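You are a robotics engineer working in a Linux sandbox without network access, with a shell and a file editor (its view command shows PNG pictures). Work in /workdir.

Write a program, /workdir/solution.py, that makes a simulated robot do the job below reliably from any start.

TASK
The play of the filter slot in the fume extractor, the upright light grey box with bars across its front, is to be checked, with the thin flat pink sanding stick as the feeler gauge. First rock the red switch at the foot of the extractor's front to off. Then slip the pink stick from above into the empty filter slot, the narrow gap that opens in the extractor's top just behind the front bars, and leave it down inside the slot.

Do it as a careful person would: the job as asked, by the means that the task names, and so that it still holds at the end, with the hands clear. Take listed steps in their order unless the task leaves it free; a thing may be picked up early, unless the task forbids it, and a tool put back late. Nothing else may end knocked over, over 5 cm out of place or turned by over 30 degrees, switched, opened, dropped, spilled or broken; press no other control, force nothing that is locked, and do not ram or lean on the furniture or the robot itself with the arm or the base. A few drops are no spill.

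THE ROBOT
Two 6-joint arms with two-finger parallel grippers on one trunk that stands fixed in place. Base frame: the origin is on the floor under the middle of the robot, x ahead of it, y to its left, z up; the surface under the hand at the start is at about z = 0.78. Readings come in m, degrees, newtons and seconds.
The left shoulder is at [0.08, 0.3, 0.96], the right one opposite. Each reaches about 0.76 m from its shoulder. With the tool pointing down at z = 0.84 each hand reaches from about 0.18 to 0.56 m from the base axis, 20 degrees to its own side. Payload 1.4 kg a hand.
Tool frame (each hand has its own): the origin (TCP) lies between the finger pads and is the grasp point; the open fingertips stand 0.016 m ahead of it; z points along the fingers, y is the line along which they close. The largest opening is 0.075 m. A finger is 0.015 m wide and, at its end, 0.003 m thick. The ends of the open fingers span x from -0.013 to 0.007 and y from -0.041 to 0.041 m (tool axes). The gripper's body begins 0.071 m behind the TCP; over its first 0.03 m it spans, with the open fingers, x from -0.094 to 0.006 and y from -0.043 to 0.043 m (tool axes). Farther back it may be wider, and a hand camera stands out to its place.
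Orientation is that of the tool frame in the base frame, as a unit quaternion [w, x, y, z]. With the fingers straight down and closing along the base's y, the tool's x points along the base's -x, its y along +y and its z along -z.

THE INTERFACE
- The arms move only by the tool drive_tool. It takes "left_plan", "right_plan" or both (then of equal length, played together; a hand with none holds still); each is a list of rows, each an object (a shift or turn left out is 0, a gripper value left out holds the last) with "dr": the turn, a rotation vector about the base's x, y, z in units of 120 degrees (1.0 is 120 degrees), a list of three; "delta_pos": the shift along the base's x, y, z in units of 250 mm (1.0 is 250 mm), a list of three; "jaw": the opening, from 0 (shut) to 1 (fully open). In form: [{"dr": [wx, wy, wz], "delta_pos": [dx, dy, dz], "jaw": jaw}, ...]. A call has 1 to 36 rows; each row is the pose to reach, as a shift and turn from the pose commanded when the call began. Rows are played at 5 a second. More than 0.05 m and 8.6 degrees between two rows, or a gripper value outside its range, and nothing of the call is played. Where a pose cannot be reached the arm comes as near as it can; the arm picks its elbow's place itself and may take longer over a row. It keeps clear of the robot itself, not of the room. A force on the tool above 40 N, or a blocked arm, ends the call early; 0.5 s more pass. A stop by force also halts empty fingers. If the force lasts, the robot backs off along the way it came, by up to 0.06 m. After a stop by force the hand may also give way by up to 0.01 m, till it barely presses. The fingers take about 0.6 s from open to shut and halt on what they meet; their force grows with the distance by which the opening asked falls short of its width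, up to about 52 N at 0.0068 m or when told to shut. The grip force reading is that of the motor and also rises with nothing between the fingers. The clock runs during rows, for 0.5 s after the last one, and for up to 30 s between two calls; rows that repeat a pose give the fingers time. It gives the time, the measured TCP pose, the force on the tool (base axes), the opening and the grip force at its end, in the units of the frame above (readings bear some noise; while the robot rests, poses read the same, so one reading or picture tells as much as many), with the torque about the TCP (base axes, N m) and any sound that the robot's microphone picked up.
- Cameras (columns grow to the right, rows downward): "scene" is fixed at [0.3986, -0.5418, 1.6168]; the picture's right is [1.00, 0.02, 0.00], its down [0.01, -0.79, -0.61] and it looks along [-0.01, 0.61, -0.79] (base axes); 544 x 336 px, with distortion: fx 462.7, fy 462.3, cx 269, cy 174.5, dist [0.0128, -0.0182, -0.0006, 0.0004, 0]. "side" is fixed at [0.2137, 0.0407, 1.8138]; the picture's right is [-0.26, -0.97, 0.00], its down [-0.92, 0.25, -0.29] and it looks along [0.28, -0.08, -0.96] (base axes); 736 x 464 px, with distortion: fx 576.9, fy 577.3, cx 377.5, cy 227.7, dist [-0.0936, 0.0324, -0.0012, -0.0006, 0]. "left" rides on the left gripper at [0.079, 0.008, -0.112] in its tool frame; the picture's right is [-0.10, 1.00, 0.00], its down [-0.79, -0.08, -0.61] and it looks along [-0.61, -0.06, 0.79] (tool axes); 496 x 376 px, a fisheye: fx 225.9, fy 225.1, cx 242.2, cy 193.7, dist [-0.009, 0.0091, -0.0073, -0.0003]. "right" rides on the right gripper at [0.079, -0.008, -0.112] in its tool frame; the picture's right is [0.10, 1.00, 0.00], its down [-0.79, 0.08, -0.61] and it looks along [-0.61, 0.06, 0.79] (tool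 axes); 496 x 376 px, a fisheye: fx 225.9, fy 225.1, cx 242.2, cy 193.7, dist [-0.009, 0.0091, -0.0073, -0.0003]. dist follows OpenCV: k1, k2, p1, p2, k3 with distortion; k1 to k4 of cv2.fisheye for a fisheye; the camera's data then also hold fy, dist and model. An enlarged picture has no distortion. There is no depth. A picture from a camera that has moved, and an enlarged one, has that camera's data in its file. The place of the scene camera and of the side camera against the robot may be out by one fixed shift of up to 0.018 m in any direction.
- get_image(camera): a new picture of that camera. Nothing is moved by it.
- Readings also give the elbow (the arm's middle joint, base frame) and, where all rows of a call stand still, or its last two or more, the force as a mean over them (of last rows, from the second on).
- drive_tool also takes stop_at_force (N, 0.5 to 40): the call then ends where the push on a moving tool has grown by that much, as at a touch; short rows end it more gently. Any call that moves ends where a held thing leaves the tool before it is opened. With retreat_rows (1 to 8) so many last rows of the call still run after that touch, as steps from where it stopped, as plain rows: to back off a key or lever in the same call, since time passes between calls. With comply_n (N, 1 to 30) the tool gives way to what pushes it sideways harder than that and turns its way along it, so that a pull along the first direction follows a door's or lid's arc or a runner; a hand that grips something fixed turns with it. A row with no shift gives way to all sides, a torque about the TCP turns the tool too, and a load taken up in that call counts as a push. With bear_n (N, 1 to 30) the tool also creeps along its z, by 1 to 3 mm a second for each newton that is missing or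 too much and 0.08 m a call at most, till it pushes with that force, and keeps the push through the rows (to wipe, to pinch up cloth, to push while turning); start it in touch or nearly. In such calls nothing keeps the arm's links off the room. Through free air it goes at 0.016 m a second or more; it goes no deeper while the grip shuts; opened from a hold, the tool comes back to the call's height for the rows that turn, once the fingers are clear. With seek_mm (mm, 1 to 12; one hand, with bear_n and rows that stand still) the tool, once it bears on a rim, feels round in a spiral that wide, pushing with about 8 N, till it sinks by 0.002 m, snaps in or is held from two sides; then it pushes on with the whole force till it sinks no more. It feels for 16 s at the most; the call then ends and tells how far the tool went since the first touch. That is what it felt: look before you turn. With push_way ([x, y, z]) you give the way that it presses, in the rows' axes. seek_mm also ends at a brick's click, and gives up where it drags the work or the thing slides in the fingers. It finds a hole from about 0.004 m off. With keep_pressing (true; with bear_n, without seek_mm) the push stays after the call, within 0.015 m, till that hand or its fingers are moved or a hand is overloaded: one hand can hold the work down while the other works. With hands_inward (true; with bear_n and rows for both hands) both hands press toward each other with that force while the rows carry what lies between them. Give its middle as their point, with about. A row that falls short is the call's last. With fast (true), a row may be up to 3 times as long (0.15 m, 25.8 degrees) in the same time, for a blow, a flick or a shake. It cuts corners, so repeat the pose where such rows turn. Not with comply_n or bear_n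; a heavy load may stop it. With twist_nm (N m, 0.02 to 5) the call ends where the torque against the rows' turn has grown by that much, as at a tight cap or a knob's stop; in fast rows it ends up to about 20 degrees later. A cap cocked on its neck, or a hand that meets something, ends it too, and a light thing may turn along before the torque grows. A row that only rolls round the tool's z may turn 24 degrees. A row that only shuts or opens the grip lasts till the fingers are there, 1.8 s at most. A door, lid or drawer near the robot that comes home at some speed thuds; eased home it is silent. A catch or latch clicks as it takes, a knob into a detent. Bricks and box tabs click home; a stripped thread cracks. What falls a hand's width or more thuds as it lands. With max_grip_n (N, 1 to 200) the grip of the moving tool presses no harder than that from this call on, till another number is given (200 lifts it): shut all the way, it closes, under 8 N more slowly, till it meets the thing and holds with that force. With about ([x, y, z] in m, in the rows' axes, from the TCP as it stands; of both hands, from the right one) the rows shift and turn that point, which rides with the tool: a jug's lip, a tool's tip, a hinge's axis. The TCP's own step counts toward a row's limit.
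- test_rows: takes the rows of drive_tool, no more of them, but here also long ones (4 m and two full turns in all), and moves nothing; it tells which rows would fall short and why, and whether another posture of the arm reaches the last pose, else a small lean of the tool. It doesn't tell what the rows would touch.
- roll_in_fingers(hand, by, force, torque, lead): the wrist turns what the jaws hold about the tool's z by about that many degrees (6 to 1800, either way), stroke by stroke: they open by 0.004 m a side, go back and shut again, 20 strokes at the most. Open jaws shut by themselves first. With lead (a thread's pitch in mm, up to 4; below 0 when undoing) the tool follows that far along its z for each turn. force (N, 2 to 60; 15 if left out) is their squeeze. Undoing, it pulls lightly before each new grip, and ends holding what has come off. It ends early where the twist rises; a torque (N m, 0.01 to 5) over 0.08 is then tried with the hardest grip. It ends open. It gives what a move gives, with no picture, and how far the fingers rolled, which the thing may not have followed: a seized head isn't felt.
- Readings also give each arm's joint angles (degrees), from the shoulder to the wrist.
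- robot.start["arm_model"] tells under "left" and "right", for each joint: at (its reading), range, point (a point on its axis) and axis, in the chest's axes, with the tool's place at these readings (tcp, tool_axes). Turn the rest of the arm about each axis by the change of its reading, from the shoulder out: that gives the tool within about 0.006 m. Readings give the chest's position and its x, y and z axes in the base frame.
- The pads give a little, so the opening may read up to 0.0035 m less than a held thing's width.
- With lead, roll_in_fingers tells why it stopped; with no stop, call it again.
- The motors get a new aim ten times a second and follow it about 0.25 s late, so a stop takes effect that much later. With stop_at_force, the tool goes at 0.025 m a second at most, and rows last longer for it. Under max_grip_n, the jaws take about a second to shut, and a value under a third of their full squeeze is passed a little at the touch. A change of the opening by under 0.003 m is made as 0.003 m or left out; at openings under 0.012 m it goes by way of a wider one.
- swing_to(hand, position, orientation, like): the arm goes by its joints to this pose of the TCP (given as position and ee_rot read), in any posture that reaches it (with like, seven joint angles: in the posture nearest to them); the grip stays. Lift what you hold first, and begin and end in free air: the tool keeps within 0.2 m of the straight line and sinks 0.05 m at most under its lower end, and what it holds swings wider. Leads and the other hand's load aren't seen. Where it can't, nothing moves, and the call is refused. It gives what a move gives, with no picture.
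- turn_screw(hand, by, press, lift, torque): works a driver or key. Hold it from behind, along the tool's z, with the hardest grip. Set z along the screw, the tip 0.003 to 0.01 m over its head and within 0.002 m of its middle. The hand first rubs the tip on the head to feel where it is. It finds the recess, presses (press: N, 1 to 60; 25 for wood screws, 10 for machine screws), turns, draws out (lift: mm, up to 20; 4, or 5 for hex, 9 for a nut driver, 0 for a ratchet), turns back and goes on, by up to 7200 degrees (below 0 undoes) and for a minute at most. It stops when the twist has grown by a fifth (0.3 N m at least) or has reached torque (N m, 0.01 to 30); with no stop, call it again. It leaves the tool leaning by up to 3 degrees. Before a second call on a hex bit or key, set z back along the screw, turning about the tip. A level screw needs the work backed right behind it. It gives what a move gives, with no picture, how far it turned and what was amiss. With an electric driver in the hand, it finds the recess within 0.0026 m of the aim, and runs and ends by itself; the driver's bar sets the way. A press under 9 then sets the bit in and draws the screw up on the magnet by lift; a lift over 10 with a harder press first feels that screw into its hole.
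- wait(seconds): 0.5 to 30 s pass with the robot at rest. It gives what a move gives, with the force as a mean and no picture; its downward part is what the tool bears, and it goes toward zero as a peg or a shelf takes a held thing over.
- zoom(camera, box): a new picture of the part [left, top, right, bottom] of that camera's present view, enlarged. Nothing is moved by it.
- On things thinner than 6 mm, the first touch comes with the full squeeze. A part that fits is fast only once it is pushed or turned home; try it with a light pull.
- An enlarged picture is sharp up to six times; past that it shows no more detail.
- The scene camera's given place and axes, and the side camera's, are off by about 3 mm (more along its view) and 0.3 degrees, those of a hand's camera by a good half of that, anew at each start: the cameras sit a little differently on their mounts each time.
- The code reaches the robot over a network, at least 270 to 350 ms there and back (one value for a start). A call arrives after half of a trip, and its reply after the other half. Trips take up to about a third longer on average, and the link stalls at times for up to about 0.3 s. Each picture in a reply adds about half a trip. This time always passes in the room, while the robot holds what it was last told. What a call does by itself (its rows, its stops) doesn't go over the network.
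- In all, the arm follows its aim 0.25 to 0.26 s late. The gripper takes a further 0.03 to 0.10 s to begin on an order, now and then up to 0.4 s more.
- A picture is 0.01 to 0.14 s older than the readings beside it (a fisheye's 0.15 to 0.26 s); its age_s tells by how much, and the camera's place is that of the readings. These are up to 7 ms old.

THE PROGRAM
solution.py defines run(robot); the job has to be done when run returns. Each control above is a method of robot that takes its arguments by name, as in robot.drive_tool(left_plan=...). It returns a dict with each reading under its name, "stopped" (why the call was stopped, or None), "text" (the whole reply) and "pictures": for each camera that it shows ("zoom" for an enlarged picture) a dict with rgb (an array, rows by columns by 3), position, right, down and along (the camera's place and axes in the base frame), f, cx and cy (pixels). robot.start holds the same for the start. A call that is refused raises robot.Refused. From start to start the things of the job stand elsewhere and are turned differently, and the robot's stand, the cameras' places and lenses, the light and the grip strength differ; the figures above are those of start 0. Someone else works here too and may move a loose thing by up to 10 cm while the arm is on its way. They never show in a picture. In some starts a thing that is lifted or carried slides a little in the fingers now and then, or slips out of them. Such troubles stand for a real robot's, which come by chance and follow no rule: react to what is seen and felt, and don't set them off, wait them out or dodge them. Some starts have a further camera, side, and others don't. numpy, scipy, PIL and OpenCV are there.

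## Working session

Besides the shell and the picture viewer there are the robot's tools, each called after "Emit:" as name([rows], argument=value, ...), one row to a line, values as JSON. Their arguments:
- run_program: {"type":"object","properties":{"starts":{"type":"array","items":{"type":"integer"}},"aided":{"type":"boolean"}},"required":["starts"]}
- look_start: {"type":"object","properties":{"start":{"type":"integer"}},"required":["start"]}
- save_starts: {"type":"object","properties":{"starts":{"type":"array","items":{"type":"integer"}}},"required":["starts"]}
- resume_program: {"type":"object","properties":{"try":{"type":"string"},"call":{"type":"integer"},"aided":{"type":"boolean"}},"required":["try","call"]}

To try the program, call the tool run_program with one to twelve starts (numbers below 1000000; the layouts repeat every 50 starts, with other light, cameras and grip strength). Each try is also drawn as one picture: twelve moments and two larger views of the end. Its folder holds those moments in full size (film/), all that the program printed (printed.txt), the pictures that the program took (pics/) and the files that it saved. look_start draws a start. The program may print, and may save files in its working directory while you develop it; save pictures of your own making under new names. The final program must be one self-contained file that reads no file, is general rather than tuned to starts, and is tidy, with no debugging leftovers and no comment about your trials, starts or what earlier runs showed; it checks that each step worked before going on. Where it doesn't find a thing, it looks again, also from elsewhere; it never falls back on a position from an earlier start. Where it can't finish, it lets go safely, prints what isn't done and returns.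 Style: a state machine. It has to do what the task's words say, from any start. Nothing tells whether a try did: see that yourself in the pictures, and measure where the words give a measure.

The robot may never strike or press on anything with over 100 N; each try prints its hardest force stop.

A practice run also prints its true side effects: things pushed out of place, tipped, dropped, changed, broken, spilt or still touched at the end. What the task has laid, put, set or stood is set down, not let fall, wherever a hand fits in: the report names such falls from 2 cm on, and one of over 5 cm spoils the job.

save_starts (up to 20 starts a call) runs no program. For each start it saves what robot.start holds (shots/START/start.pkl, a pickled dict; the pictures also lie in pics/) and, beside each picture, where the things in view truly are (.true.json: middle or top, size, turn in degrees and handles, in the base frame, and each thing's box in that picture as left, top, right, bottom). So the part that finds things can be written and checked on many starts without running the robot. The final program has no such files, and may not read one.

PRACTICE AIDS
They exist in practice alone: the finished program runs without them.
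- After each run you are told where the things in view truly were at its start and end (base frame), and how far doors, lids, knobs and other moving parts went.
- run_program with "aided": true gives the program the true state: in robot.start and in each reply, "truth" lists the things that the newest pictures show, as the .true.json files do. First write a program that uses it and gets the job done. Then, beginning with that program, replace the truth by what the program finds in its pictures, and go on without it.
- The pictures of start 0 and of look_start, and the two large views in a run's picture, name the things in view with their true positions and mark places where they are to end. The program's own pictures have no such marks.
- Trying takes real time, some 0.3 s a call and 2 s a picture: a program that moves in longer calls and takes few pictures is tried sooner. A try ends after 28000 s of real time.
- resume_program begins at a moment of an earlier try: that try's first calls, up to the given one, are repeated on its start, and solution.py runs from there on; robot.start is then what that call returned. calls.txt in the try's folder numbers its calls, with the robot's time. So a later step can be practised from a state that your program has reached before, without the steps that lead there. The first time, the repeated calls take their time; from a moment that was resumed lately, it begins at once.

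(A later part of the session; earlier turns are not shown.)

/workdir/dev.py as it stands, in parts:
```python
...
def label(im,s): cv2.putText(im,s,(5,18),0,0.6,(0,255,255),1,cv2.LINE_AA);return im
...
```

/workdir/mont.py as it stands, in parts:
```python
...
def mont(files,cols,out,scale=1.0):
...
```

```bash
cd /workdir; cat src/a_geom.py src/c_view.py src/d_fit.py
```

```text
import itertools

import cv2
import numpy as np
from scipy.spatial.transform import Rotation

# --------------------------------------------------------------------------
# Geometry
# --------------------------------------------------------------------------

UP = np.array([0.0, 0.0, 1.0])
DOWN = np.diag([-1.0, 1.0, -1.0])       # the tool with its fingers straight down


def turn(vector):
    """The rotation matrix of a rotation vector in degrees."""
    return cv2.Rodrigues(np.radians(np.asarray(vector, float)))[0]


def turn_of(matrix):
    """The rotation vector, in degrees, of a rotation matrix."""
    return Rotation.from_matrix(matrix).as_rotvec(degrees=True)


def rx(angle):
    return turn([angle, 0, 0])


def ry(angle):
    return turn([0, angle, 0])


def rz(angle):
    return turn([0, 0, angle])


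def pose(rotation=None, place=(0, 0, 0)):
    frame = np.eye(4)
    if rotation is not None:
        frame[:3, :3] = rotation
    frame[:3, 3] = place
    return frame


def inverse(frame):
    return pose(frame[:3, :3].T, -frame[:3, :3].T @ frame[:3, 3])


def carry(frame, points):
    return np.asarray(points, float) @ frame[:3, :3].T + frame[:3, 3]


def shifted(frame, shift):
    return pose(frame[:3, :3], frame[:3, 3] + shift)


def turned(frame, rotation, pivot):
    return pose(rotation, pivot - rotation @ pivot) @ frame


def unit(vectors):
    vectors = np.asarray(vectors, float)
    return vectors / (np.linalg.norm(vectors, axis=-1, keepdims=True) + 1e-12)


def squared_up(matrix):
    left, _, right = np.linalg.svd(matrix)
    return left @ right


def heading(vector):
    return np.degrees(np.arctan2(vector[1], vector[0]))


def corners(low, high):
    return np.array(list(itertools.product(*zip(low, high))), float)


def box_distance(points, low, high):
    outside = np.maximum(np.asarray(low) - points, points - np.asarray(high))
    return np.linalg.norm(np.maximum(outside, 0), axis=-1)


# --------------------------------------------------------------------------
# Pictures
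# --------------------------------------------------------------------------

class View:
    """One picture with its camera. `frame` is the camera's reported pose."""

    def __init__(self, picture):
        self.rgb = np.ascontiguousarray(picture["rgb"], np.uint8)
        self.size = np.array(self.rgb.shape[1::-1])
        self.focal = np.array([picture["f"], picture.get("fy") or picture["f"]], float)
        self.centre = np.array([picture["cx"], picture["cy"]], float)
        self.model = picture.get("model")
        self.dist = picture.get("dist")
        axes = np.stack([picture["right"], picture["down"], picture["along"]], 1)
        self.frame = pose(squared_up(axes), picture["position"])
        self.smooth = cv2.GaussianBlur(self.rgb.astype(np.float32), (0, 0), 0.6)
        self.clear = np.zeros(self.rgb.shape[:2], np.uint8)
        self.clear[2:-2, 2:-2] = 1
        if self.model == "fisheye":
            lit = cv2.blur(self.smooth.max(2), (3, 3)) > 12
            rows, cols = np.indices(lit.shape)
            radius = np.hypot(cols - self.centre[0], rows - self.centre[1]).astype(int)
            share = np.bincount(radius.ravel(), lit.ravel()) / np.bincount(radius.ravel())
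            self.clear[radius > np.flatnonzero(share > 0.5).max() - 4] = 0
        self.maps = None

    def project(self, points):
        """Pixels of points given in the camera's axes."""
        flat, depth = points[..., :2], points[..., 2:]
        if self.model == "fisheye":
            radius = np.linalg.norm(flat, axis=-1, keepdims=True) + 1e-9
            angle = np.minimum(np.arctan2(radius, depth), 1.5)
            gain = np.polyval([*self.dist[::-1], 1.0], angle * angle)
            flat = flat * (angle * gain / radius)
        else:
            flat = flat / np.maximum(depth, 1e-3)
            if self.model == "radial":
                k1, k2, p1, p2, k3 = self.dist
                x, y = flat[..., 0], flat[..., 1]
                r2 = np.minimum(x * x + y * y, 1.0)
                gain = 1 + r2 * (k1 + r2 * (k2 + r2 * k3))
                flat = np.stack([x * gain + 2 * p1 * x * y + p2 * (r2 + 2 * x * x),
                                 y * gain + 2 * p2 * x * y + p1 * (r2 + 2 * y * y)], -1)
        return self.centre + self.focal * flat

    def rays(self, pixels):
        """Unit rays, in the camera's axes, through pixels."""
        pixels = np.atleast_2d(pixels).astype(float)
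        flat = (pixels - self.centre) / self.focal
        for _ in range(6):
            if self.model == "fisheye":
                angle = np.linalg.norm(flat, axis=1, keepdims=True) + 1e-9
                rays = np.hstack([flat * np.sin(angle) / angle, np.cos(angle)])
            else:
                rays = unit(np.hstack([flat, np.ones((len(flat), 1))]))
            flat = flat + (pixels - self.project(rays)) / self.focal
        return rays

    def on_level(self, pixels, height, camera):
        """Where the rays through pixels meet a level, for a camera pose."""
        rays = self.rays(pixels) @ camera[:3, :3].T
        reach = (height - camera[2, 3]) / np.minimum(rays[:, 2], -1e-3)
        return camera[:3, 3] + rays * reach[:, None]

    def pick(self, image, pixels):
        """The nearest pixels' values, held to the picture's border."""
        spot = np.clip(np.rint(pixels), 0, self.size - 1).astype(int)
        return image[spot[..., 1], spot[..., 0]]

    def colours(self, pixels):
        """Colours between pixels; `pixels` has the shape (m, n, 2)."""
        return cv2.remap(self.smooth, pixels.astype(np.float32), None, cv2.INTER_CUBIC,
                         borderMode=cv2.BORDER_REPLICATE)

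    def outline(self, points):
        """The mask of the convex solid on these points (camera's axes)."""
        steps = np.linspace(0, 1, 7)[:, None, None, None]
        dense = (points[None, :, None] * steps + points[None, None] * (1 - steps)).reshape(-1, 3)
        pixels = np.clip(self.project(dense[dense[:, 2] > 0.005]), -3000, 3000)
        mask = np.zeros_like(self.clear)
        if len(pixels) > 2:
            cv2.fillConvexPoly(mask, cv2.convexHull(np.rint(pixels).astype(np.int32)), 1)
        return mask

    def hide(self, points, margin=4):
        """Leave out what a convex solid (camera's axes) covers."""
        grown = cv2.dilate(self.outline(points), np.ones((2 * margin + 1,) * 2, np.uint8))
        self.clear[grown > 0] = 0

    def edge_distances(self):
        """Per edge direction, each pixel's distance to the nearest such edge."""
        if self.maps is None:
            root = np.sqrt(np.maximum(self.smooth, 0)) * 16
            dx, dy = (cv2.Sobel(root, cv2.CV_32F, a, 1 - a) for a in (1, 0))
            best = np.argmax(dx * dx + dy * dy, 2)[..., None]
            dx, dy = (np.take_along_axis(d, best, 2)[..., 0] for d in (dx, dy))
            edges = cv2.Canny(dx.astype(np.int16), dy.astype(np.int16), 25, 50,
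                              L2gradient=True) > 0
            angle = np.arctan2(dy, dx)
            maps = []
            for k in range(EDGE_BINS):
                near = np.abs(np.sin(angle - k * np.pi / EDGE_BINS)) < 0.3
                maps.append(cv2.distanceTransform((~(edges & near)).astype(np.uint8),
                                                  cv2.DIST_L2, 3))
            self.maps = np.stack(maps)
        return self.maps


# --------------------------------------------------------------------------
# Fitting a known shape to the edges in a picture
# --------------------------------------------------------------------------

EDGE_BINS = 12


class Shape:
    """Rounded boxes (low, high, radius) and dark rods along y (x, z, half length, radius)."""

    def __init__(self, boxes, rods=(), screens=(), spacing=0.008):
        self.solids = [(np.array(low), np.array(high)) for low, high, *_ in [*boxes, *screens]]
        rows = []
        for low, high, radius in boxes:
            for axis, sign_a, sign_b in itertools.product(range(3), (-1, 1), (-1, 1)):
                a, b = [k for k in range(3) if k != axis]
                length = high[axis] - low[axis] - 2 * radius
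                count = int(np.ceil(length / spacing))
                for k in range(count):
                    point = np.zeros(3)
                    point[axis] = low[axis] + radius + (k + 0.5) * length / count
                    point[a] = (high if sign_a > 0 else low)[a] - sign_a * radius
                    point[b] = (high if sign_b > 0 else low)[b] - sign_b * radius
                    rows.append([*point, *np.eye(3)[axis], *sign_a * np.eye(3)[a],
                                 *sign_b * np.eye(3)[b], radius, 0])
        for x, z, half, radius in rods:
            for y, side in itertools.product(np.linspace(-half, half, 12), (-1, 1)):
                rows.append([x, y, z, 0, 1, 0, 0, 0, 0, 0, 0, 0, radius, side])
        rows = np.array(rows)
        self.core, self.along, self.face_a, self.face_b = np.split(rows[:, :12], 4, 1)
        self.radius, self.rod_side = rows[:, 12:13], rows[:, 13]

    def hidden(self, points, eye):
        """Which points a box hides from an eye, all in the shape's axes."""
        way = eye - points
        way[np.abs(way) < 1e-9] = 1e-9
        hit = np.zeros(len(points), bool)
        for low, high in self.solids:
            near, far = (low - points) / way, (high - points) / way
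            enter, leave = np.minimum(near, far).max(1), np.maximum(near, far).min(1)
            hit |= (enter < leave) & (leave > 0) & (enter < 1)
        return hit

    def edges(self, eye):
        """All edge points as seen from an eye, their outward ways and their weights."""
        look = eye - self.core
        shown = ((np.sum(look * self.face_a, 1) > self.radius[:, 0]).astype(int)
                 + (np.sum(look * self.face_b, 1) > self.radius[:, 0]))
        middle = unit(self.face_a + self.face_b)
        across = unit(np.cross(self.along, look))
        rod = self.rod_side != 0
        across *= np.where(rod, self.rod_side, np.sign(np.sum(across * middle, 1)))[:, None]
        points = self.core + self.radius * np.where((shown == 2)[:, None], middle, across)
        probe = points + np.where(rod[:, None], 0, (0.45 * self.radius + 0.0005) * middle)
        weight = np.where(rod, 0.5, np.choose(shown, [0.0, 1.0, 0.3]))
        return points, across, weight * ~self.hidden(probe, eye)


class Outline:
    """The edge points of a shape that a view should show, for a pose in the camera's axes."""

    def __init__(self, shape, view, place):
        points, across, weight = shape.edges(inverse(place)[:3, 3])
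        seen = carry(place, points)
        pixels = view.project(seen)
        along = view.project(seen + 0.001 * shape.along @ place[:3, :3].T) - pixels
        outward = view.project(seen + 0.001 * across @ place[:3, :3].T) - pixels
        normals = unit(along[:, ::-1] * [1, -1])
        normals *= np.sign(np.sum(normals * outward, 1))[:, None]
        stretch = np.linalg.norm(along, axis=1) / (np.linalg.norm(outward, axis=1) + 1e-9)
        weight = weight * np.minimum(1.0, 1.5 * stretch)
        self.keep = (weight > 0) & (view.pick(view.clear, pixels) > 0) & (seen[:, 2] > 0.01)
        self.share = weight[self.keep].sum() / (weight.sum() + 1e-9)
        self.points, self.pixels, self.normals = (a[self.keep] for a in (seen, pixels, normals))
        self.weight, self.dark = weight[self.keep], shape.rod_side[self.keep] != 0

    def match(self, view, reach):
        """Per point: the offset along its normal to the best edge, and that edge's strength."""
        offsets = np.arange(-np.ceil(reach) - 1.5, np.ceil(reach) + 1.6, 0.5)
        line = self.pixels[:, None] + offsets[None, :, None] * self.normals[:, None]
        beside = (self.normals[:, ::-1] * [1, -1])[:, None]
        profile = sum(view.colours(line + k * beside) for k in (-1.5, 0, 1.5)) / 3
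        slope = profile[:, 2:] - profile[:, :-2]
        level = np.sqrt(np.maximum(profile.mean((1, 2)), 20) / 100)[:, None]
        strength = np.where(self.dark[:, None], np.maximum(slope.mean(2), 0),
                            np.sqrt(np.mean(slope * slope, 2))) / level
        before, here, after = strength[:, :-2], strength[:, 1:-1], strength[:, 2:]
        peak = (here > before) & (here >= after)
        spot = offsets[2:-2] + 0.25 * (before - after) / np.minimum(before - 2 * here + after,
                                                                     -1e-6)
        sure = np.clip((here - 1.5) / 6, 0, 1) * peak
        merit = sure * np.sqrt(np.minimum(here, 30)) * np.exp(-2 * (offsets[2:-2] / reach) ** 2)
        best = np.arange(len(merit)), np.argmax(merit, 1)
        return np.clip(spot[best], -reach - 1, reach + 1), sure[best]

    def slopes(self, view, pivot):
        """How the points move along their normals per degree of turn and per mm of shift."""
        ways = [np.cross(np.radians(axis), self.points - pivot) for axis in np.eye(3)]
        ways += [np.broadcast_to(0.001 * axis, self.points.shape) for axis in np.eye(3)]
        moved = view.project(self.points + 0.01 * np.stack(ways)) - self.pixels
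        return 100 * np.sum(moved * self.normals, 2).T


def refine(shape, view, place, doubt=(6.0, 15.0), reaches=(6, 4, 3, 2, 1.5, 1.5)):
    """Settle a shape's pose (camera's axes) on the picture's edges; gives pose and quality."""
    first, quality = place, 0.0
    prior = np.repeat(1.0 / np.square(doubt), 3)
    for reach in reaches:
        outline = Outline(shape, view, place)
        if len(outline.weight) < 12:
            return place, 0.0
        offset, sure = outline.match(view, reach)
        slopes = outline.slopes(view, place[:3, 3])
        strayed = np.r_[turn_of(place[:3, :3] @ first[:3, :3].T),
                        1000 * (place[:3, 3] - first[:3, 3])]
        step = np.zeros(6)
        for spread in (0.6 * reach, 0.4 * reach, 0.3 * reach):
            weight = outline.weight * sure / (1 + ((offset - slopes @ step) / spread) ** 2) ** 2
            step = np.linalg.solve((slopes.T * weight) @ slopes + np.diag(prior),
                                   (slopes.T * weight) @ offset - prior * strayed)
        place = pose(turn(step[:3]) @ place[:3, :3], place[:3, 3] + step[3:] / 1000)
        close = np.exp(-((offset - slopes @ step) / 0.8) ** 2)
        quality = np.sum(outline.weight * sure * close) / outline.weight.sum()
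    return place, quality


def scatter(shape, view, place, pivot, doubt, count=1500, rounds=5):
    """Search round a pose, turning about a pivot; gives distinct (cost, pose), best first."""
    outline = Outline(shape, view, place)
    if len(outline.weight) < 30:
        return []
    dice = np.random.default_rng(0)
    chosen = dice.choice(len(outline.weight), min(200, len(outline.weight)), replace=False,
                         p=outline.weight / outline.weight.sum())
    points, normals = outline.points[chosen] - pivot, outline.normals[chosen]
    bins = np.rint(np.arctan2(normals[:, 1], normals[:, 0]) * EDGE_BINS / np.pi).astype(int)
    maps, spread = view.edge_distances(), np.repeat(doubt, 3)
    tries = dice.normal(size=(count, 6)) * spread
    for k in range(rounds):
        turns = Rotation.from_rotvec(tries[:, :3], degrees=True).as_matrix()
        pixels = view.project(points @ turns.transpose(0, 2, 1) + pivot + tries[:, None, 3:] / 1000)
        spot = np.clip(np.rint(pixels), 0, view.size - 1).astype(int)
        gap = np.minimum(maps[bins % EDGE_BINS, spot[..., 1], spot[..., 0]] / (9 * 0.75 ** k), 1)
        cost = np.where(view.pick(view.clear, pixels) > 0, gap, 0.7).mean(1)
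        order = np.argsort(cost + 0.004 * np.sum((tries / spread) ** 2, 1))
        if k < rounds - 1:
            parents = tries[order[:count // 25]]
            tries = np.repeat(parents, 25, 0)
            tries += dice.normal(size=tries.shape) * spread * 0.3 * 0.65 ** k
            tries[::25] = parents
    found = []
    for k in order[:150]:
        if all(np.abs(pixels[k] - pixels[j]).mean() > 1.5 for j in found):
            found.append(k)
    return [(cost[k], shifted(turned(place, turns[k], pivot), tries[k, 3:] / 1000))
            for k in found[:5]]


def track(shape, view, place, doubt=(3.0, 8.0)):
    """The best pose near one expected from the arm's readings, and its quality."""
    starts = [place] + [found for _, found in scatter(shape, view, place, np.zeros(3), doubt)]
    return max((refine(shape, view, start) for start in starts), key=lambda fit: fit[1])
```

```bash
cd /workdir; cat dev.py lib.py dev_head.py t6.py mont.py; cat solution.py
```

```text
import glob,pickle,json,time
exec(''.join(open(f).read() for f in sorted(glob.glob('/workdir/src/[a-w]_*.py'))))
from mont import mont
from lib import loadpic,truth
np.set_printoptions(precision=4,suppress=True,linewidth=170)
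def draw(view,items,S=2,mask=True):
    im=cv2.resize(view.rgb[:,:,::-1],None,fx=S,fy=S,interpolation=cv2.INTER_CUBIC)
    if mask:
        c,_=cv2.findContours(cv2.resize(view.clear,None,fx=S,fy=S,interpolation=cv2.INTER_NEAREST),cv2.RETR_LIST,cv2.CHAIN_APPROX_NONE);cv2.drawContours(im,c,-1,(255,0,255),1)
    for shape,place,col in items:
        o=Outline(shape,view,place)
        for u,n in zip((o.pixels+.5)*S-.5,o.normals):
            t=np.array([n[1],-n[0]])*2.5
            cv2.line(im,tuple(((u-t)*16).astype(int)),tuple(((u+t)*16).astype(int)),col,1,cv2.LINE_AA,4)
    return im
def label(im,s): cv2.putText(im,s,(5,18),0,0.6,(0,255,255),1,cv2.LINE_AA);return im
def gripper0(w):
    P=[corners([-.094,-.047,-.1],[.006,.047,-.062]),corners([-.075,-.03,-.2],[-.013,.03,-.1])]
    for s in(-1,1):
        P.append(np.vstack([corners([-.013,s*w/2,.016],[.007,s*(w/2+.003),.016]),corners([-.06,s*w/2,-.065],[.007,s*(w/2+.028),-.04])]))
    return P
import numpy as np, cv2, pickle, json, glob
from scipy.spatial.transform import Rotation as Rot
def rv(v): return Rot.from_rotvec(v).as_matrix()
def pose(R=np.eye(3),p=(0,0,0)):
    T=np.eye(4);T[:3,:3]=R;T[:3,3]=p;return T
def inv(T): return pose(T[:3,:3].T,-T[:3,:3].T@T[:3,3])
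def app(T,P): return np.asarray(P)@T[:3,:3].T+T[:3,3]
def rz(d): return rv([0,0,np.radians(d)])
def ry(d): return rv([0,np.radians(d),0])
def rx(d): return rv([np.radians(d),0,0])
def loadpic(path):
    d=json.load(open(path.replace('.png','.json')))
    d={k:(np.array(v) if isinstance(v,list) else v) for k,v in d.items()}
    d['rgb']=cv2.imread(path)[:,:,::-1].copy()
    return d
def camT(p):
    R=np.stack([p['right'],p['down'],p['along']],1)
    u,_,vt=np.linalg.svd(R)
    return pose(u@vt,p['position'])
def projc(p,P):
    P=np.atleast_2d(P); fx=p['f'];fy=p.get('fy',fx);m=p.get('model')
    if m=='fisheye':
        r=np.hypot(P[:,0],P[:,1])+1e-12;t=np.arctan2(r,P[:,2]);k=p['dist']
        s=t*(1+k[0]*t**2+k[1]*t**4+k[2]*t**6+k[3]*t**8)/r
        x,y=P[:,0]*s,P[:,1]*s
    else:
        x,y=P[:,0]/P[:,2],P[:,1]/P[:,2]
        if m=='radial':
            k1,k2,p1,p2,k3=p['dist'];r2=x*x+y*y;s=1+k1*r2+k2*r2**2+k3*r2**3
            x,y=x*s+2*p1*x*y+p2*(r2+2*x*x),y*s+p1*(r2+2*y*y)+2*p2*x*y
    return np.stack([p['cx']+fx*x,p['cy']+fy*y],1)
def truth(s):
    T={};st=[]
    for f in glob.glob(f'shots/{s}/pics/*.true.json'):
        for t in json.load(open(f))['things']:
            if t['name']=='sanding stick': st.append(t)
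            else: T[t['name']]=t
    T['pink']=max(st,key=lambda t:t['centre'][1])
    return T
class Arm:
    def __init__(s,m,chest):
        i=[0,1,3,4,5,6]
        s.at=np.array(m['at'])[i];s.rng=np.array(m['range'])[i]
        s.pt=np.array(m['point'])[i]+chest;s.ax=np.array(m['axis'])[i];s.ax/=np.linalg.norm(s.ax,axis=1)[:,None]
        u,_,vt=np.linalg.svd(np.array(m['tool_axes']).T)
        s.T0=pose(u@vt,np.array(m['tcp'])+chest)
    def fk(s,q,full=False):
        T=np.eye(4);P=[];A=[]
        for k in range(6):
            P.append(app(T,s.pt[k]));A.append(T[:3,:3]@s.ax[k])
            R=cv2.Rodrigues(s.ax[k]*np.radians(q[k]-s.at[k]))[0]
            T=T@pose(R,s.pt[k]-R@s.pt[k])
        T=T@s.T0
        return (T,np.array(P),np.array(A)) if full else T
    def ik(s,G,q=None,n=60):
        q=(s.at if q is None else q).copy()
        for _ in range(n):
            T,P,A=s.fk(q,True)
            e=np.r_[G[:3,3]-T[:3,3],0.2*cv2.Rodrigues(G[:3,:3]@T[:3,:3].T)[0].ravel()]
            if np.linalg.norm(e)<2e-4:break
            J=np.vstack([np.cross(A,T[:3,3]-P).T,0.2*A.T])
            d=np.linalg.solve(J.T@J+1e-4*np.eye(6),J.T@e)
            d*=min(1,0.4/np.abs(d).max())
            q=np.clip(q+np.degrees(d),s.rng[:,0],s.rng[:,1])
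        return q,np.linalg.norm(e)
    def margin(s,q): return np.minimum(q-s.rng[:,0],s.rng[:,1]-q).min()
DOWN=np.diag([-1.,1,-1])

class Dev:
    def __init__(s,robot):
        s.r=robot;s.o=robot.start;s.log=[]
        ch=np.array(robot.start['chest position'])
        s.arm={h:Arm(robot.start['arm_model'][h],ch) for h in('left','right')} if 'arm_model' in robot.start else None
    def T(s,h):
        w,x,y,z=s.o[h+'_ee_rot'];return pose(Rot.from_quat([x,y,z,w]).as_matrix(),s.o[h+'_position'])
    def q(s,h): return np.array(s.o[h+'_joint angles'])[[0,1,3,4,5,6]]
    def move(s,h,G,jaw=None,step=0.03,hold=1,**kw):
        T=s.T(h);dp=G[:3,3]-T[:3,3];dr=Rot.from_matrix(G[:3,:3]@T[:3,:3].T).as_rotvec(degrees=True)
        n=int(max(1,np.ceil(np.linalg.norm(dp)/step),np.ceil(np.linalg.norm(dr)/7)))
        rows=[{'dr':list(dr*k/n/120),'delta_pos':list(dp*k/n/0.25)} for k in list(range(1,n+1))+[n]*hold]
        if jaw is not None:
            for r in rows:r['jaw']=jaw
        s.o=s.r.drive_tool(**{h+'_plan':rows},**kw)
        T=s.T(h)
        print(h,'t',s.o['t'],'err',((T[:3,3]-G[:3,3])*1000).round(1),Rot.from_matrix(T[:3,:3]@G[:3,:3].T).as_rotvec(degrees=True).round(1),'F',s.o[h+'_force'],'w',s.o[h+'_width'],s.o['stopped'],list(s.o.get('pictures',{})))
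        return s.o
    def pic(s,c):
        o=s.r.get_image(camera=c);return o['pictures'][c]
    def zoom(s,c,box):
        o=s.r.zoom(camera=c,box=[int(round(b)) for b in box]);return o['pictures']['zoom']
    def zoom_at(s,c,X,r):
        p=s.r.start['pictures'][c];P=app(inv(camT(p)),X);u=projc(p,P)[0];r=r*p['f']/P[2]
        H,W=p['rgb'].shape[:2]
        return s.zoom(c,[max(0,u[0]-r*1.5),max(0,u[1]-r),min(W,u[0]+r*1.5),min(H,u[1]+r)])
    def mount(s,h): 
        o=s.r.start;w,x,y,z=o[h+'_ee_rot'];return inv(pose(Rot.from_quat([x,y,z,w]).as_matrix(),o[h+'_position']))@camT(o['pictures'][h])
    def zoom_pts(s,h,P,pad=12):
        p=s.r.start['pictures'][h];u=projc(p,app(inv(s.T(h)@s.mount(h)),P))
        return s.zoom(h,[max(0,u[:,0].min()-pad),max(0,u[:,1].min()-pad),min(496,u[:,0].max()+pad),min(376,u[:,1].max()+pad)])
from dev import *
G=dict(foot=.0008,base=.0413,wall=.1957,lid0=.1966,lidx=-.0171,inner=.0884,r=.0023,rl=.0015,rw=.002,fx=-.042,f0=.0565,fs=.031,bx=-.015,b0=.0565,bs=.031,rr=.002)
def build(G,rods=True):
    B=[([-.045,-.1,G['foot']],[.045,.1,G['base']],G['r']),([-.045,G['inner'],G['base']],[.045,.1,G['wall']],G['rw']),([-.045,-.1,G['base']],[.045,-G['inner'],G['wall']],G['rw']),([G['lidx'],-.1,G['lid0']],[.045,.1,.205],G['rl'])]
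    R=[(G['fx'],G['f0']+k*G['fs'],.08,G['rr']) for k in range(5)]+[(G['bx'],G['b0']+k*G['bs'],.08,G['rr']) for k in range(5)]
    return Shape(B,R if rods else [])
if __name__=='__main__':
    out,TE=pickle.load(open('runs/005_start14/views.pkl','rb'))
    ims=[]
    for v in out[:7]:
        if v['tag'] in('pre',):continue
        V=View(v['p']);M=inverse(V.frame)@v['T']
        for P in gripper0(v['w']):V.hide(carry(M,P))
        t=time.time();pl,q=track(build(G,False),V,inverse(V.frame)@TE)
        D=inverse(V.frame)@TE@inverse(pl)
        print(v['tag'],round(q,2),turn_of(D[:3,:3]).round(1),(D[:3,3]*1000).round(1),round(time.time()-t,1))
        ims.append(label(draw(V,[(build(G),pl,(0,255,0))]),v['tag'])[:560,150:])
    mont(ims,2,'v/a.png')
import cv2,numpy as np,sys
def mont(files,cols,out,scale=1.0):
    ims=[cv2.imread(f) if isinstance(f,str) else f for f in files]
    ims=[cv2.resize(i,None,fx=scale,fy=scale,interpolation=cv2.INTER_CUBIC if scale>1 else cv2.INTER_AREA) for i in ims]
    h=max(i.shape[0] for i in ims);w=max(i.shape[1] for i in ims)
    rows=(len(ims)+cols-1)//cols
    M=np.zeros((rows*h,cols*w,3),np.uint8)
    for k,i in enumerate(ims):
        M[(k//cols)*h:(k//cols)*h+i.shape[0],(k%cols)*w:(k%cols)*w+i.shape[1]]=i
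    cv2.imwrite(out,M)
if __name__=='__main__':
    mont(sys.argv[4:],int(sys.argv[2]),sys.argv[1],float(sys.argv[3]))
import numpy as np, cv2, pickle, json, glob
from scipy.spatial.transform import Rotation as Rot
def rv(v): return Rot.from_rotvec(v).as_matrix()
def pose(R=np.eye(3),p=(0,0,0)):
    T=np.eye(4);T[:3,:3]=R;T[:3,3]=p;return T
def inv(T): return pose(T[:3,:3].T,-T[:3,:3].T@T[:3,3])
def app(T,P): return np.asarray(P)@T[:3,:3].T+T[:3,3]
def rz(d): return rv([0,0,np.radians(d)])
def ry(d): return rv([0,np.radians(d),0])
def rx(d): return rv([np.radians(d),0,0])
def loadpic(path):
    d=json.load(open(path.replace('.png','.json')))
    d={k:(np.array(v) if isinstance(v,list) else v) for k,v in d.items()}
    d['rgb']=cv2.imread(path)[:,:,::-1].copy()
    return d
def camT(p):
    R=np.stack([p['right'],p['down'],p['along']],1)
    u,_,vt=np.linalg.svd(R)
    return pose(u@vt,p['position'])
def projc(p,P):
    P=np.atleast_2d(P); fx=p['f'];fy=p.get('fy',fx);m=p.get('model')
    if m=='fisheye':
        r=np.hypot(P[:,0],P[:,1])+1e-12;t=np.arctan2(r,P[:,2]);k=p['dist']
        s=t*(1+k[0]*t**2+k[1]*t**4+k[2]*t**6+k[3]*t**8)/r
        x,y=P[:,0]*s,P[:,1]*s
    else:
        x,y=P[:,0]/P[:,2],P[:,1]/P[:,2]
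        if m=='radial':
            k1,k2,p1,p2,k3=p['dist'];r2=x*x+y*y;s=1+k1*r2+k2*r2**2+k3*r2**3
            x,y=x*s+2*p1*x*y+p2*(r2+2*x*x),y*s+p1*(r2+2*y*y)+2*p2*x*y
    return np.stack([p['cx']+fx*x,p['cy']+fy*y],1)
def truth(s):
    T={};st=[]
    for f in glob.glob(f'shots/{s}/pics/*.true.json'):
        for t in json.load(open(f))['things']:
            if t['name']=='sanding stick': st.append(t)
            else: T[t['name']]=t
    T['pink']=max(st,key=lambda t:t['centre'][1])
    return T
class Arm:
    def __init__(s,m,chest):
        i=[0,1,3,4,5,6]
        s.at=np.array(m['at'])[i];s.rng=np.array(m['range'])[i]
        s.pt=np.array(m['point'])[i]+chest;s.ax=np.array(m['axis'])[i];s.ax/=np.linalg.norm(s.ax,axis=1)[:,None]
        u,_,vt=np.linalg.svd(np.array(m['tool_axes']).T)
        s.T0=pose(u@vt,np.array(m['tcp'])+chest)
    def fk(s,q,full=False):
        T=np.eye(4);P=[];A=[]
        for k in range(6):
            P.append(app(T,s.pt[k]));A.append(T[:3,:3]@s.ax[k])
            R=cv2.Rodrigues(s.ax[k]*np.radians(q[k]-s.at[k]))[0]
            T=T@pose(R,s.pt[k]-R@s.pt[k])
        T=T@s.T0
        return (T,np.array(P),np.array(A)) if full else T
    def ik(s,G,q=None,n=60):
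        q=(s.at if q is None else q).copy()
        for _ in range(n):
            T,P,A=s.fk(q,True)
            e=np.r_[G[:3,3]-T[:3,3],0.2*cv2.Rodrigues(G[:3,:3]@T[:3,:3].T)[0].ravel()]
            if np.linalg.norm(e)<2e-4:break
            J=np.vstack([np.cross(A,T[:3,3]-P).T,0.2*A.T])
            d=np.linalg.solve(J.T@J+1e-4*np.eye(6),J.T@e)
            d*=min(1,0.4/np.abs(d).max())
            q=np.clip(q+np.degrees(d),s.rng[:,0],s.rng[:,1])
        return q,np.linalg.norm(e)
    def margin(s,q): return np.minimum(q-s.rng[:,0],s.rng[:,1]-q).min()
DOWN=np.diag([-1.,1,-1])

class Dev:
    def __init__(s,robot):
        s.r=robot;s.o=robot.start;s.log=[]
        ch=np.array(robot.start['chest position'])
        s.arm={h:Arm(robot.start['arm_model'][h],ch) for h in('left','right')} if 'arm_model' in robot.start else None
    def T(s,h):
        w,x,y,z=s.o[h+'_ee_rot'];return pose(Rot.from_quat([x,y,z,w]).as_matrix(),s.o[h+'_position'])
    def q(s,h): return np.array(s.o[h+'_joint angles'])[[0,1,3,4,5,6]]
    def move(s,h,G,jaw=None,step=0.03,hold=1,**kw):
        T=s.T(h);dp=G[:3,3]-T[:3,3];dr=Rot.from_matrix(G[:3,:3]@T[:3,:3].T).as_rotvec(degrees=True)
        n=int(max(1,np.ceil(np.linalg.norm(dp)/step),np.ceil(np.linalg.norm(dr)/7)))
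        rows=[{'dr':list(dr*k/n/120),'delta_pos':list(dp*k/n/0.25)} for k in list(range(1,n+1))+[n]*hold]
        if jaw is not None:
            for r in rows:r['jaw']=jaw
        s.o=s.r.drive_tool(**{h+'_plan':rows},**kw)
        T=s.T(h)
        print(h,'t',s.o['t'],'err',((T[:3,3]-G[:3,3])*1000).round(1),Rot.from_matrix(T[:3,:3]@G[:3,:3].T).as_rotvec(degrees=True).round(1),'F',s.o[h+'_force'],'w',s.o[h+'_width'],s.o['stopped'],list(s.o.get('pictures',{})))
        return s.o
    def pic(s,c):
        o=s.r.get_image(camera=c);return o['pictures'][c]
    def zoom(s,c,box):
        o=s.r.zoom(camera=c,box=[int(round(b)) for b in box]);return o['pictures']['zoom']
    def zoom_at(s,c,X,r):
        p=s.r.start['pictures'][c];P=app(inv(camT(p)),X);u=projc(p,P)[0];r=r*p['f']/P[2]
        H,W=p['rgb'].shape[:2]
        return s.zoom(c,[max(0,u[0]-r*1.5),max(0,u[1]-r),min(W,u[0]+r*1.5),min(H,u[1]+r)])
    def mount(s,h): 
        o=s.r.start;w,x,y,z=o[h+'_ee_rot'];return inv(pose(Rot.from_quat([x,y,z,w]).as_matrix(),o[h+'_position']))@camT(o['pictures'][h])
    def zoom_pts(s,h,P,pad=12):
        p=s.r.start['pictures'][h];u=projc(p,app(inv(s.T(h)@s.mount(h)),P))
        return s.zoom(h,[max(0,u[:,0].min()-pad),max(0,u[:,1].min()-pad),min(496,u[:,0].max()+pad),min(376,u[:,1].max()+pad)])
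def run(robot):
    D=Dev(robot)
    np.set_printoptions(precision=1,suppress=True,linewidth=170)
    D.move('left',pose(DOWN,[0.38,0.2,0.83]),jaw=0.5)
    P0=D.T('left')[:3,3];c=np.zeros(3);L=[]
    def step(d,**kw):
        nonlocal c
        c=c+d
        D.o=robot.drive_tool(left_plan=[{'delta_pos':list(np.array(d)/250)}]*2,**kw)
        L.append(f"{c} {(D.T('left')[:3,3]-P0)*1000} {D.o['left_force']} {D.o['stopped']}")
    for a in range(3):
        for s in (3,3,3,-3,-3,-3,-3,3):
            d=np.zeros(3);d[a]=s;step(d)
    L.append(str(P0*1000))
    step(np.array([0,0,-18.]))
    for k in range(9): step(np.array([0,0,-3.]))
    step(np.array([0,0,30.]))
    D.o=robot.drive_tool(left_plan=[{'delta_pos':[0,0,-k*4/250]} for k in range(1,11)],stop_at_force=6)
    L.append(D.o['text'][:420])
    L.append(str(D.T('left')[:3,3]))
    open('log.txt','w').write('\n'.join(L))
```

View /workdir/start0/pics/000_scene.png

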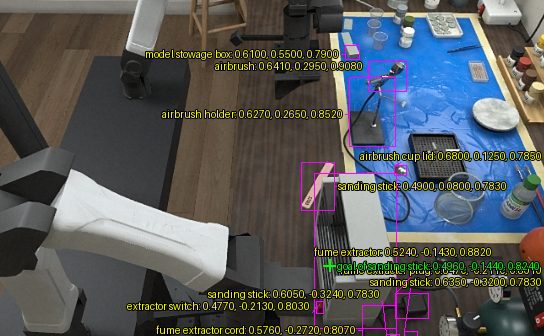

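```bash
cd /workdir; cat t10.py t11.py t12.py t9.py; cat e2.py; ls runs/*; cat runs/007_start16/log.txt; python3 -c "
import json;print(json.dumps(json.load(open('shots/0/pics/000_side.true.json')))[:5000])"
```

```text
from t7 import *
from scipy.optimize import minimize
G.update(foot=.0007,base=.0412,wall=.1955,lid0=.1965,lidx=-.0171,inner=.0884,r=.0024,rl=.0015,rw=.0019,fx=-.042,f0=.056,fs=.0312,bx=-.015,b0=.056,bs=.0312,rr=.0015)
S=build(G);W=[]
for V,pl,n in views:
    pl,q=refine(S,V,pl,reaches=(2,2,1.5))
    if n.endswith('z') and 'front' not in n: W.append((V,pl))
    if '_' in n:
        s,f=n.split('_');Z=View(loadpic(f'runs/003_start{s}/pics/00{int(f)+1}_zoom.png'));W.append((Z,pl))
def red(V):
    c=V.smooth;return ((c[...,0]>1.8*c[...,1])&(c[...,0]>1.8*c[...,2])&(c[...,0]>25)).astype(np.uint8)
data=[]
for V,pl in W:
    m=cv2.morphologyEx(red(V),cv2.MORPH_CLOSE,np.ones((3,3)));n,lab,st,cen=cv2.connectedComponentsWithStats(m)
    u=V.project(carry(pl,[-.05,-.068,.022]));k=1+np.argmin(np.linalg.norm(cen[1:]-u,axis=1)+1e3*(st[1:,4]<30))
    P=np.argwhere(lab==k)[:,::-1];data.append((V,pl,P))
D=np.stack([np.cos(np.arange(16)*np.pi/8),np.sin(np.arange(16)*np.pi/8)],1)
def res(x):
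    x0,x1,hy,hz,r,py,pz=x;o=[]
    C=corners([x0+r,-hy+r,-hz+r],[x1-r,hy-r,hz-r])
    for V,pl,P in data:
        Q=carry(pl@pose(ry(12),[-.0465,py,pz]),C);sc=V.focal[0]/np.linalg.norm(Q.mean(0))/Q.mean(0)[2]*np.linalg.norm(Q.mean(0))
        o.append((((P@D.T).max(0)+.3)-((V.project(Q)@D.T).max(0)+r*sc))/sc*1000)
    return np.concatenate(o)
from scipy.optimize import least_squares
r=least_squares(res,[-.008,0,.008,.012,.002,-.068,.022],loss='cauchy',f_scale=.4,x_scale=.001)
print(r.x*1000,np.median(np.abs(r.fun)))
from dev import *
ims=[]
for s in (9,14,20):
    out,TE=pickle.load(open(f'runs/005_start{s}/views.pkl','rb'))
    v=out[0];V=View(v['p'])
    import t6
    pl,q=track(t6.build(t6.G),V,inverse(V.frame)@TE)
    X,Y=np.meshgrid(np.arange(.15,-.3,-.001),np.arange(.5,-.2,-.001),indexing='ij')
    u=V.project(carry(pl,np.stack([X,Y,X*0],-1)))
    im=V.colours(u)[...,::-1].clip(0,255).astype(np.uint8).copy()
    for k in range(0,450,50): cv2.putText(im,f'{.15-k/1000:.2f}',(0,k+4),0,.4,(0,255,255))
    ims.append(im)
mont(ims,3,'v/a.png',.8)
from dev import *
ims=[];A=[]
for s in range(30):
    d=pickle.load(open(f'shots/{s}/start.pkl','rb'));t=truth(s)['pink']
    V=View(d['pictures']['left']);T=pose(rz(t['yaw']),t['centre'])
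    X,Y=np.meshgrid(np.arange(-.1,.1,.001),np.arange(-.04,.04,.001))
    im=V.colours(V.project(carry(inverse(V.frame)@T,np.stack([X,Y,X*0],-1)))).clip(0,255)
    m=(im[...,0]>140)&(im[...,0]>1.1*im[...,1])&(im[...,1]<1.22*im[...,2])
    if m.sum()>100:
        c=np.median(im[m],0);b=np.median(im[:,:].reshape(-1,3),0);A.append([s,*c,c[0]/c[1],c[1]/c[2],*b,b[0]/b[1],b[1]/b[2]])
    ims.append(label(im[...,::-1].astype(np.uint8).copy(),str(s)))
np.set_printoptions(precision=2);print(np.array(A))
mont(ims,6,'v/a.png',1.2)
from t7 import *
from lib import Arm
for k in G:G[k]+=1.7e-5
for it in range(4): joint(G,list(G),True,2)
S=build(G)
ims=[]
for s in (9,14,20):
    out,TE=pickle.load(open(f'runs/005_start{s}/views.pkl','rb'))
    d=pickle.load(open(f'shots/{s}/start.pkl','rb'))
    for h in('left','right'):
      A=Arm(d['arm_model'][h],np.array(d['chest position']))
      for v in out:
        if v['h']!=h:continue
        V,pl,_=[w for w in views if w[2]==f"{s}{v['tag']}"][0]
        Tt=TE@inverse(pl)@inverse(V.frame)@v['T']
        q0,_=A.ik(v['T'],v['q']);q,e=A.ik(Tt,v['q'])
        print(s,h,v['tag'].ljust(6),'dp',((Tt-v['T'])[:3,3]*1000).round(1),'dr',turn_of(Tt[:3,:3]@v['T'][:3,:3].T).round(1),'dq',(q-q0).round(1),'q',v['q'].round(),(q0-v['q']).round(1).max())
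pickle.dump([(V.rgb,pl,n) for V,pl,n in views],open('poses.pkl','wb'))
for V,pl,n in views:
    if n in('9nearz','14nearz','20nearz'):
        RK=Shape([([-.008,-.008,-.012],[0,.008,.012],.002)],spacing=.002);BZ=Shape([([-.0475,-.068-.011,.007],[-.045,-.068+.011,.037],.0005)],spacing=.002)
        V.rgb=(255*(V.rgb/255.)**.6).astype(np.uint8)
        ims.append(draw(V,[(S,pl,(0,255,0)),(RK,pl@pose(ry(12),[-.0465,-.068,.022]),(0,255,255)),(BZ,pl,(255,255,0))],2.5,False)[100:750,200:850])
mont(ims,3,'v/a.png')
def run(robot):
    D=Dev(robot)
    tr={t['name']:t for t in robot.start['truth']}
    TE=pose(rz(3),[*tr['fume extractor']['centre'][:2],0.78])
    cor=app(TE,[[x,y,z] for x in(-.045,.045) for y in(-.1,.1) for z in (0,.205)])
    out=[]
    def shot(h,tag,P=cor):
        p=D.pic(h);z=D.zoom_pts(h,P)
        out.append(dict(h=h,tag=tag,p=p,z=z,T=D.T(h),q=D.q(h),w=D.o[h+'_width']))
    D.move('left',pose(DOWN,[0.34,0.3,0.97]))
    D.move('left',pose(rz(-25)@ry(-45)@DOWN,[0.33,0.17,1.05]))
    shot('left','survey')
    D.move('right',pose(DOWN,[0.30,-0.3,0.95]),jaw=0)
    D.move('right',pose(rz(20)@ry(-50)@DOWN,[0.32,-0.24,1.05]))
    shot('right','survey')
    M=D.mount('right')
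    Rm=rz(28)@ry(-50)@DOWN@rz(-25)
    D.move('right',TE@pose(Rm,np.array([-.04,-.27,.27])-Rm@M[:3,3]))
    shot('right','obs')
    D.move('right',TE@pose(ry(-45)@DOWN@rz(-90),[-.13,-.09,.22]))
    shot('right','mid')
    D.move('right',TE@pose(ry(-45)@DOWN@rz(-90),[-.12,-.07,.09]))
    shot('right','pre')
    D.move('right',TE@pose(ry(-45)@DOWN@rz(-90),[-.085,-.07,.04]))
    shot('right','near',app(TE,[[x,y,z] for x in(-.075,-.03) for y in(-.1,-.04) for z in (0,.05)]))
    D.move('right',TE@pose(ry(-45)@DOWN@rz(-90),[-.14,-.12,.12]))
    D.move('right',pose(rz(0)@ry(-50)@DOWN,[0.32,-0.3,1.05]))
    D.move('left',TE@pose(rz(-15)@ry(-55)@DOWN,[-.08,.08,.25]))
    shot('left','front')
    D.move('left',TE@pose(rz(-10)@ry(-80)@DOWN,[-.03,.03,.25]),jaw=0.25)
    shot('left','top')
    pickle.dump((out,TE),open('views.pkl','wb'))
runs/003_start16:
calls.txt
film
film.png
pics
printed.txt
solution.py
z.pkl

runs/003_start8:
calls.txt
film
film.png
pics
printed.txt
solution.py
z.pkl

runs/004_start16:
calls.txt
film
film.png
pics
printed.txt
solution.py

runs/005_start14:
calls.txt
film
film.png
pics
printed.txt
solution.py
views.pkl

runs/005_start20:
calls.txt
film
film.png
pics
printed.txt
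solution.py
views.pkl

runs/005_start9:
calls.txt
film
film.png
pics
printed.txt
solution.py
views.pkl

runs/006_start20:
calls.txt
film
film.png
pics
printed.txt
solution.py
views.pkl

runs/007_start16:
calls.txt
film
film.png
log.txt
pics
printed.txt
solution.py
[3. 0. 0.] [-1.1  0.5 -3. ] [-1.9, 0.8, -0.3] None
[6. 0. 0.] [ 1.7  0.  -2.4] [-3.6, 0.8, 0.6] None
[9. 0. 0.] [ 5.5 -0.8 -2.3] [-3.8, 1.1, 0.1] None
[6. 0. 0.] [ 5.5 -1.5 -2.2] [0.7, 0.2, 0.3] None
[3. 0. 0.] [ 0.1 -0.2 -5.2] [2.6, -0.7, 0.6] None
[0. 0. 0.] [-3.3  0.9 -6.8] [4.6, -1.6, -1.4] None
[-3.  0.  0.] [-6.   1.2 -7.2] [4.6, -0.4, -0.3] None
[0. 0. 0.] [-5.9  1.4 -7.1] [-0.9, -0.3, -0.7] None
[0. 3. 0.] [-5.7  2.6 -7.1] [0.8, 0.3, -1.5] None
[0. 6. 0.] [-5.4  3.9 -7.1] [1.2, -1.8, -0.3] None
[0. 9. 0.] [-4.4  6.8 -6.9] [1.4, -0.8, -0.2] None
[0. 6. 0.] [-4.8  6.1 -7. ] [1.8, 0.2, -1.4] None
[0. 3. 0.] [-4.7  4.7 -6.9] [0.6, -0.1, -1.0] None
[0. 0. 0.] [-5.5  2.  -6.8] [-0.4, 1.4, -2.1] None
[ 0. -3.  0.] [-6.3 -1.2 -6.9] [-2.3, 0.6, -1.0] None
[0. 0. 0.] [-5.9 -0.1 -6.7] [-1.0, 0.4, -1.4] None
[0. 0. 3.] [-4.9 -0.2 -5.5] [-0.3, 0.3, -1.6] None
[0. 0. 6.] [-5.5 -0.3 -3.8] [0.2, 0.1, -2.2] None
[0. 0. 9.] [-5.6 -0.1 -1.4] [-0.9, -1.1, -1.9] None
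[0. 0. 6.] [-5.2 -0.4 -1.5] [1.5, -0.8, -1.8] None
[0. 0. 3.] [-4.  -1.  -1.9] [0.7, -0.7, 0.2] None
[0. 0. 0.] [-1.9 -1.5 -2.6] [1.4, -0.6, 0.4] None
[ 0.  0. -3.] [-2.  -1.1 -4.4] [0.6, -0.6, 1.1] None
[0. 0. 0.] [-2.2 -1.4 -4.3] [-0.2, 0.1, -0.6] None
[382.7 200.7 834. ]
[  0.   0. -18.] [ -0.5  -2.5 -17.5] [0.3, -0.7, 1.5] None
[  0.   0. -21.] [ -0.2  -2.5 -20.8] [-0.6, 0.9, 0.4] None
[  0.   0. -24.] [ -0.6  -2.3 -23.4] [-1.9, 0.2, 1.2] None
[  0.   0. -27.] [ -1.4  -2.1 -25.7] [0.1, 0.5, 1.7] None
[  0.   0. -30.] [ -0.4  -1.9 -29. ] [-0.3, 0.4, 1.9] None
[  0.   0. -33.] [ -0.8  -2.1 -31.7] [0.1, 0.8, 2.8] None
[  0.   0. -36.] [ -1.1  -1.9 -35.1] [-0.8, -0.2, 1.4] None
[  0.   0. -39.] [ -0.4  -1.8 -38.1] [0.6, -0.6, 2.2] None
[  0.   0. -42.] [ -0.3  -1.7 -38.2] [-1.0, 0.0, 3.4] None
[  0.   0. -45.] [ -0.1  -1.3 -38.4] [-3.7, -0.1, 5.0] None
[  0.   0. -15.] [ -9.1   0.6 -26.6] [0.4, 0.0, -2.5] None
t: 47.5
left_position: [0.3811, 0.1996, 0.7963]
left_ee_rot: [0.002, 0.001, 1.0, -0.001]
left_force: [1.8, -1.2, 0.3]
left_moment: [0.0, -0.01, 0.02]
left_width: 0.0382
left_grip_force: 0.1
left_joint angles: [15.4, 34.3, 0.0, 103.6, 41.9, 89.9, 15.3]
left_elbow: [0.2229, 0.2548, 1.178]
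right_position: [0.398, -0.3, 0.8856]
right_ee_rot: [0.004, -0.004, 1.0, -0.003]
right_force: [-0.2, 0.0, 0.2]
right_moment: [-0.01,
[0.4 0.2 0.8]{"time_s": 0.0, "things": [{"name": "extractor switch", "centre": [0.477, -0.213, 0.803], "moves": "turns", "axis": [-0.05, 1.0, 0.0], "pivot": [0.481, -0.213, 0.802], "now": 12.0, "shut_open": [-12.0, 12.0], "box": [467, 211, 476, 221]}, {"name": "sanding stick", "centre": [0.49, 0.08, 0.783], "size": [0.14, 0.019, 0.006], "yaw": -117.0, "tilt": 0, "foot_top_z": [0.78, 0.786], "box": [279, 240, 355, 264]}, {"name": "extractor filter slot", "top": [0.496, -0.144, 0.824], "size": [0.176, 0.023], "yaw": -87.0}, {"name": "airbrush needle stop", "centre": [0.595, 0.245, 0.939], "moves": "turns", "axis": [0.64, 0.67, -0.36], "pivot": [0.595, 0.245, 0.939], "now": 0.0, "shut_open": [0.0, 270.0], "box": [191, 191, 199, 197]}, {"name": "airbrush holder", "centre": [0.627, 0.265, 0.852], "size": [0.129, 0.094, 0.143], "yaw": -90.0, "tilt": 0, "foot_top_z": [0.781, 0.923], "box": [149, 178, 244, 238]}, {"name": "airbrush", "centre": [0.641, 0.295, 0.908], "size": [0.137, 0.027, 0.073], "yaw": -134.0, "tilt": 26, "foot_top_z": [0.847, 0.969], "box": [136, 155, 194, 197]}, {"name": "airbrush trigger", "centre": [0.655, 0.304, 0.919], "handles": [[0.657, 0.304, 0.924]], "moves": "turns", "axis": [0.64, -0.73, -0.23], "pivot": [0.649, 0.302, 0.906], "now": -0.0, "shut_open": [0.0, 22.0], "box": [155, 169, 162, 177]}, {"name": "fume extractor", "centre": [0.524, -0.143, 0.882], "size": [0.2, 0.09, 0.205], "yaw": -87.0, "tilt": 0, "foot_top_z": [0.78, 0.985], "box": [368, 122, 504, 242]}, {"name": "extractor rotor", "centre": [0.537, -0.142, 0.899], "moves": "turns", "axis": [1.0, 0.05, 0.0], "pivot": [0.537, -0.142, 0.899], "now": 0.1, "shut_open":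 [0.0, 360.0], "box": [394, 166, 467, 196]}, {"name": "fume extractor cord", "centre": [0.576, -0.272, 0.807], "corners": [[0.617, -0.215, 0.811], [0.59, -0.218, 0.809], [0.558, -0.316, 0.792], [0.578, -0.323, 0.811]], "top_z": 0.828, "box": [496, 145, 512, 171]}, {"name": "sanding stick", "centre": [0.605, -0.324, 0.783], "size": [0.14, 0.019, 0.006], "yaw": -90.0, "tilt": 0, "foot_top_z": [0.78, 0.786], "box": [495, 133, 537, 152]}, {"name": "toothpick with putty", "centre": [0.699, 0.361, 0.783], "size": [0.003, 0.003, 0.066], "yaw": 59.0, "tilt": 86, "foot_top_z": [0.779, 0.786], "box": [146, 180, 156, 204]}, {"name": "model stowage box", "centre": [0.61, 0.55, 0.79], "size": [0.044, 0.03, 0.018], "yaw": -80.0, "tilt": 0, "foot_top_z": [0.781, 0.799], "box": [46, 241, 75, 266]}, {"name": "sanding stick", "centre": [0.635, -0.32, 0.783], "size": [0.14, 0.019, 0.006], "yaw": -92.0, "tilt": 0, "foot_top_z": [0.78, 0.786], "box": [489, 121, 531, 138]}, {"name": "airbrush cup lid", "centre": [0.68, 0.125, 0.785], "size": [0.028, 0.028, 0.009], "yaw": -90.0, "tilt": 0, "foot_top_z": [0.781, 0.79], "box": [264, 159, 279, 173]}, {"name": "fume extractor plug", "centre": [0.647, -0.211, 0.801], "size": [0.036, 0.04, 0.043], "yaw": -83.0, "tilt": 2, "foot_top_z": [0.779, 0.824], "box": [431, 121, 454, 137]}]}
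```

```bash
cd /workdir; cat > t13.py <<'E'
from dev import *
ims=[]
for s in (9,20):
    out,TE=pickle.load(open(f'runs/005_start{s}/views.pkl','rb'))
    for v in out:
        ims.append(label(v['p']['rgb'][...,::-1].copy(),f"{s} {v['h']} {v['tag']}"))
mont(ims,4,'v/a.png',.8)
E
python3 t13.py
```

```text
(no output)
```

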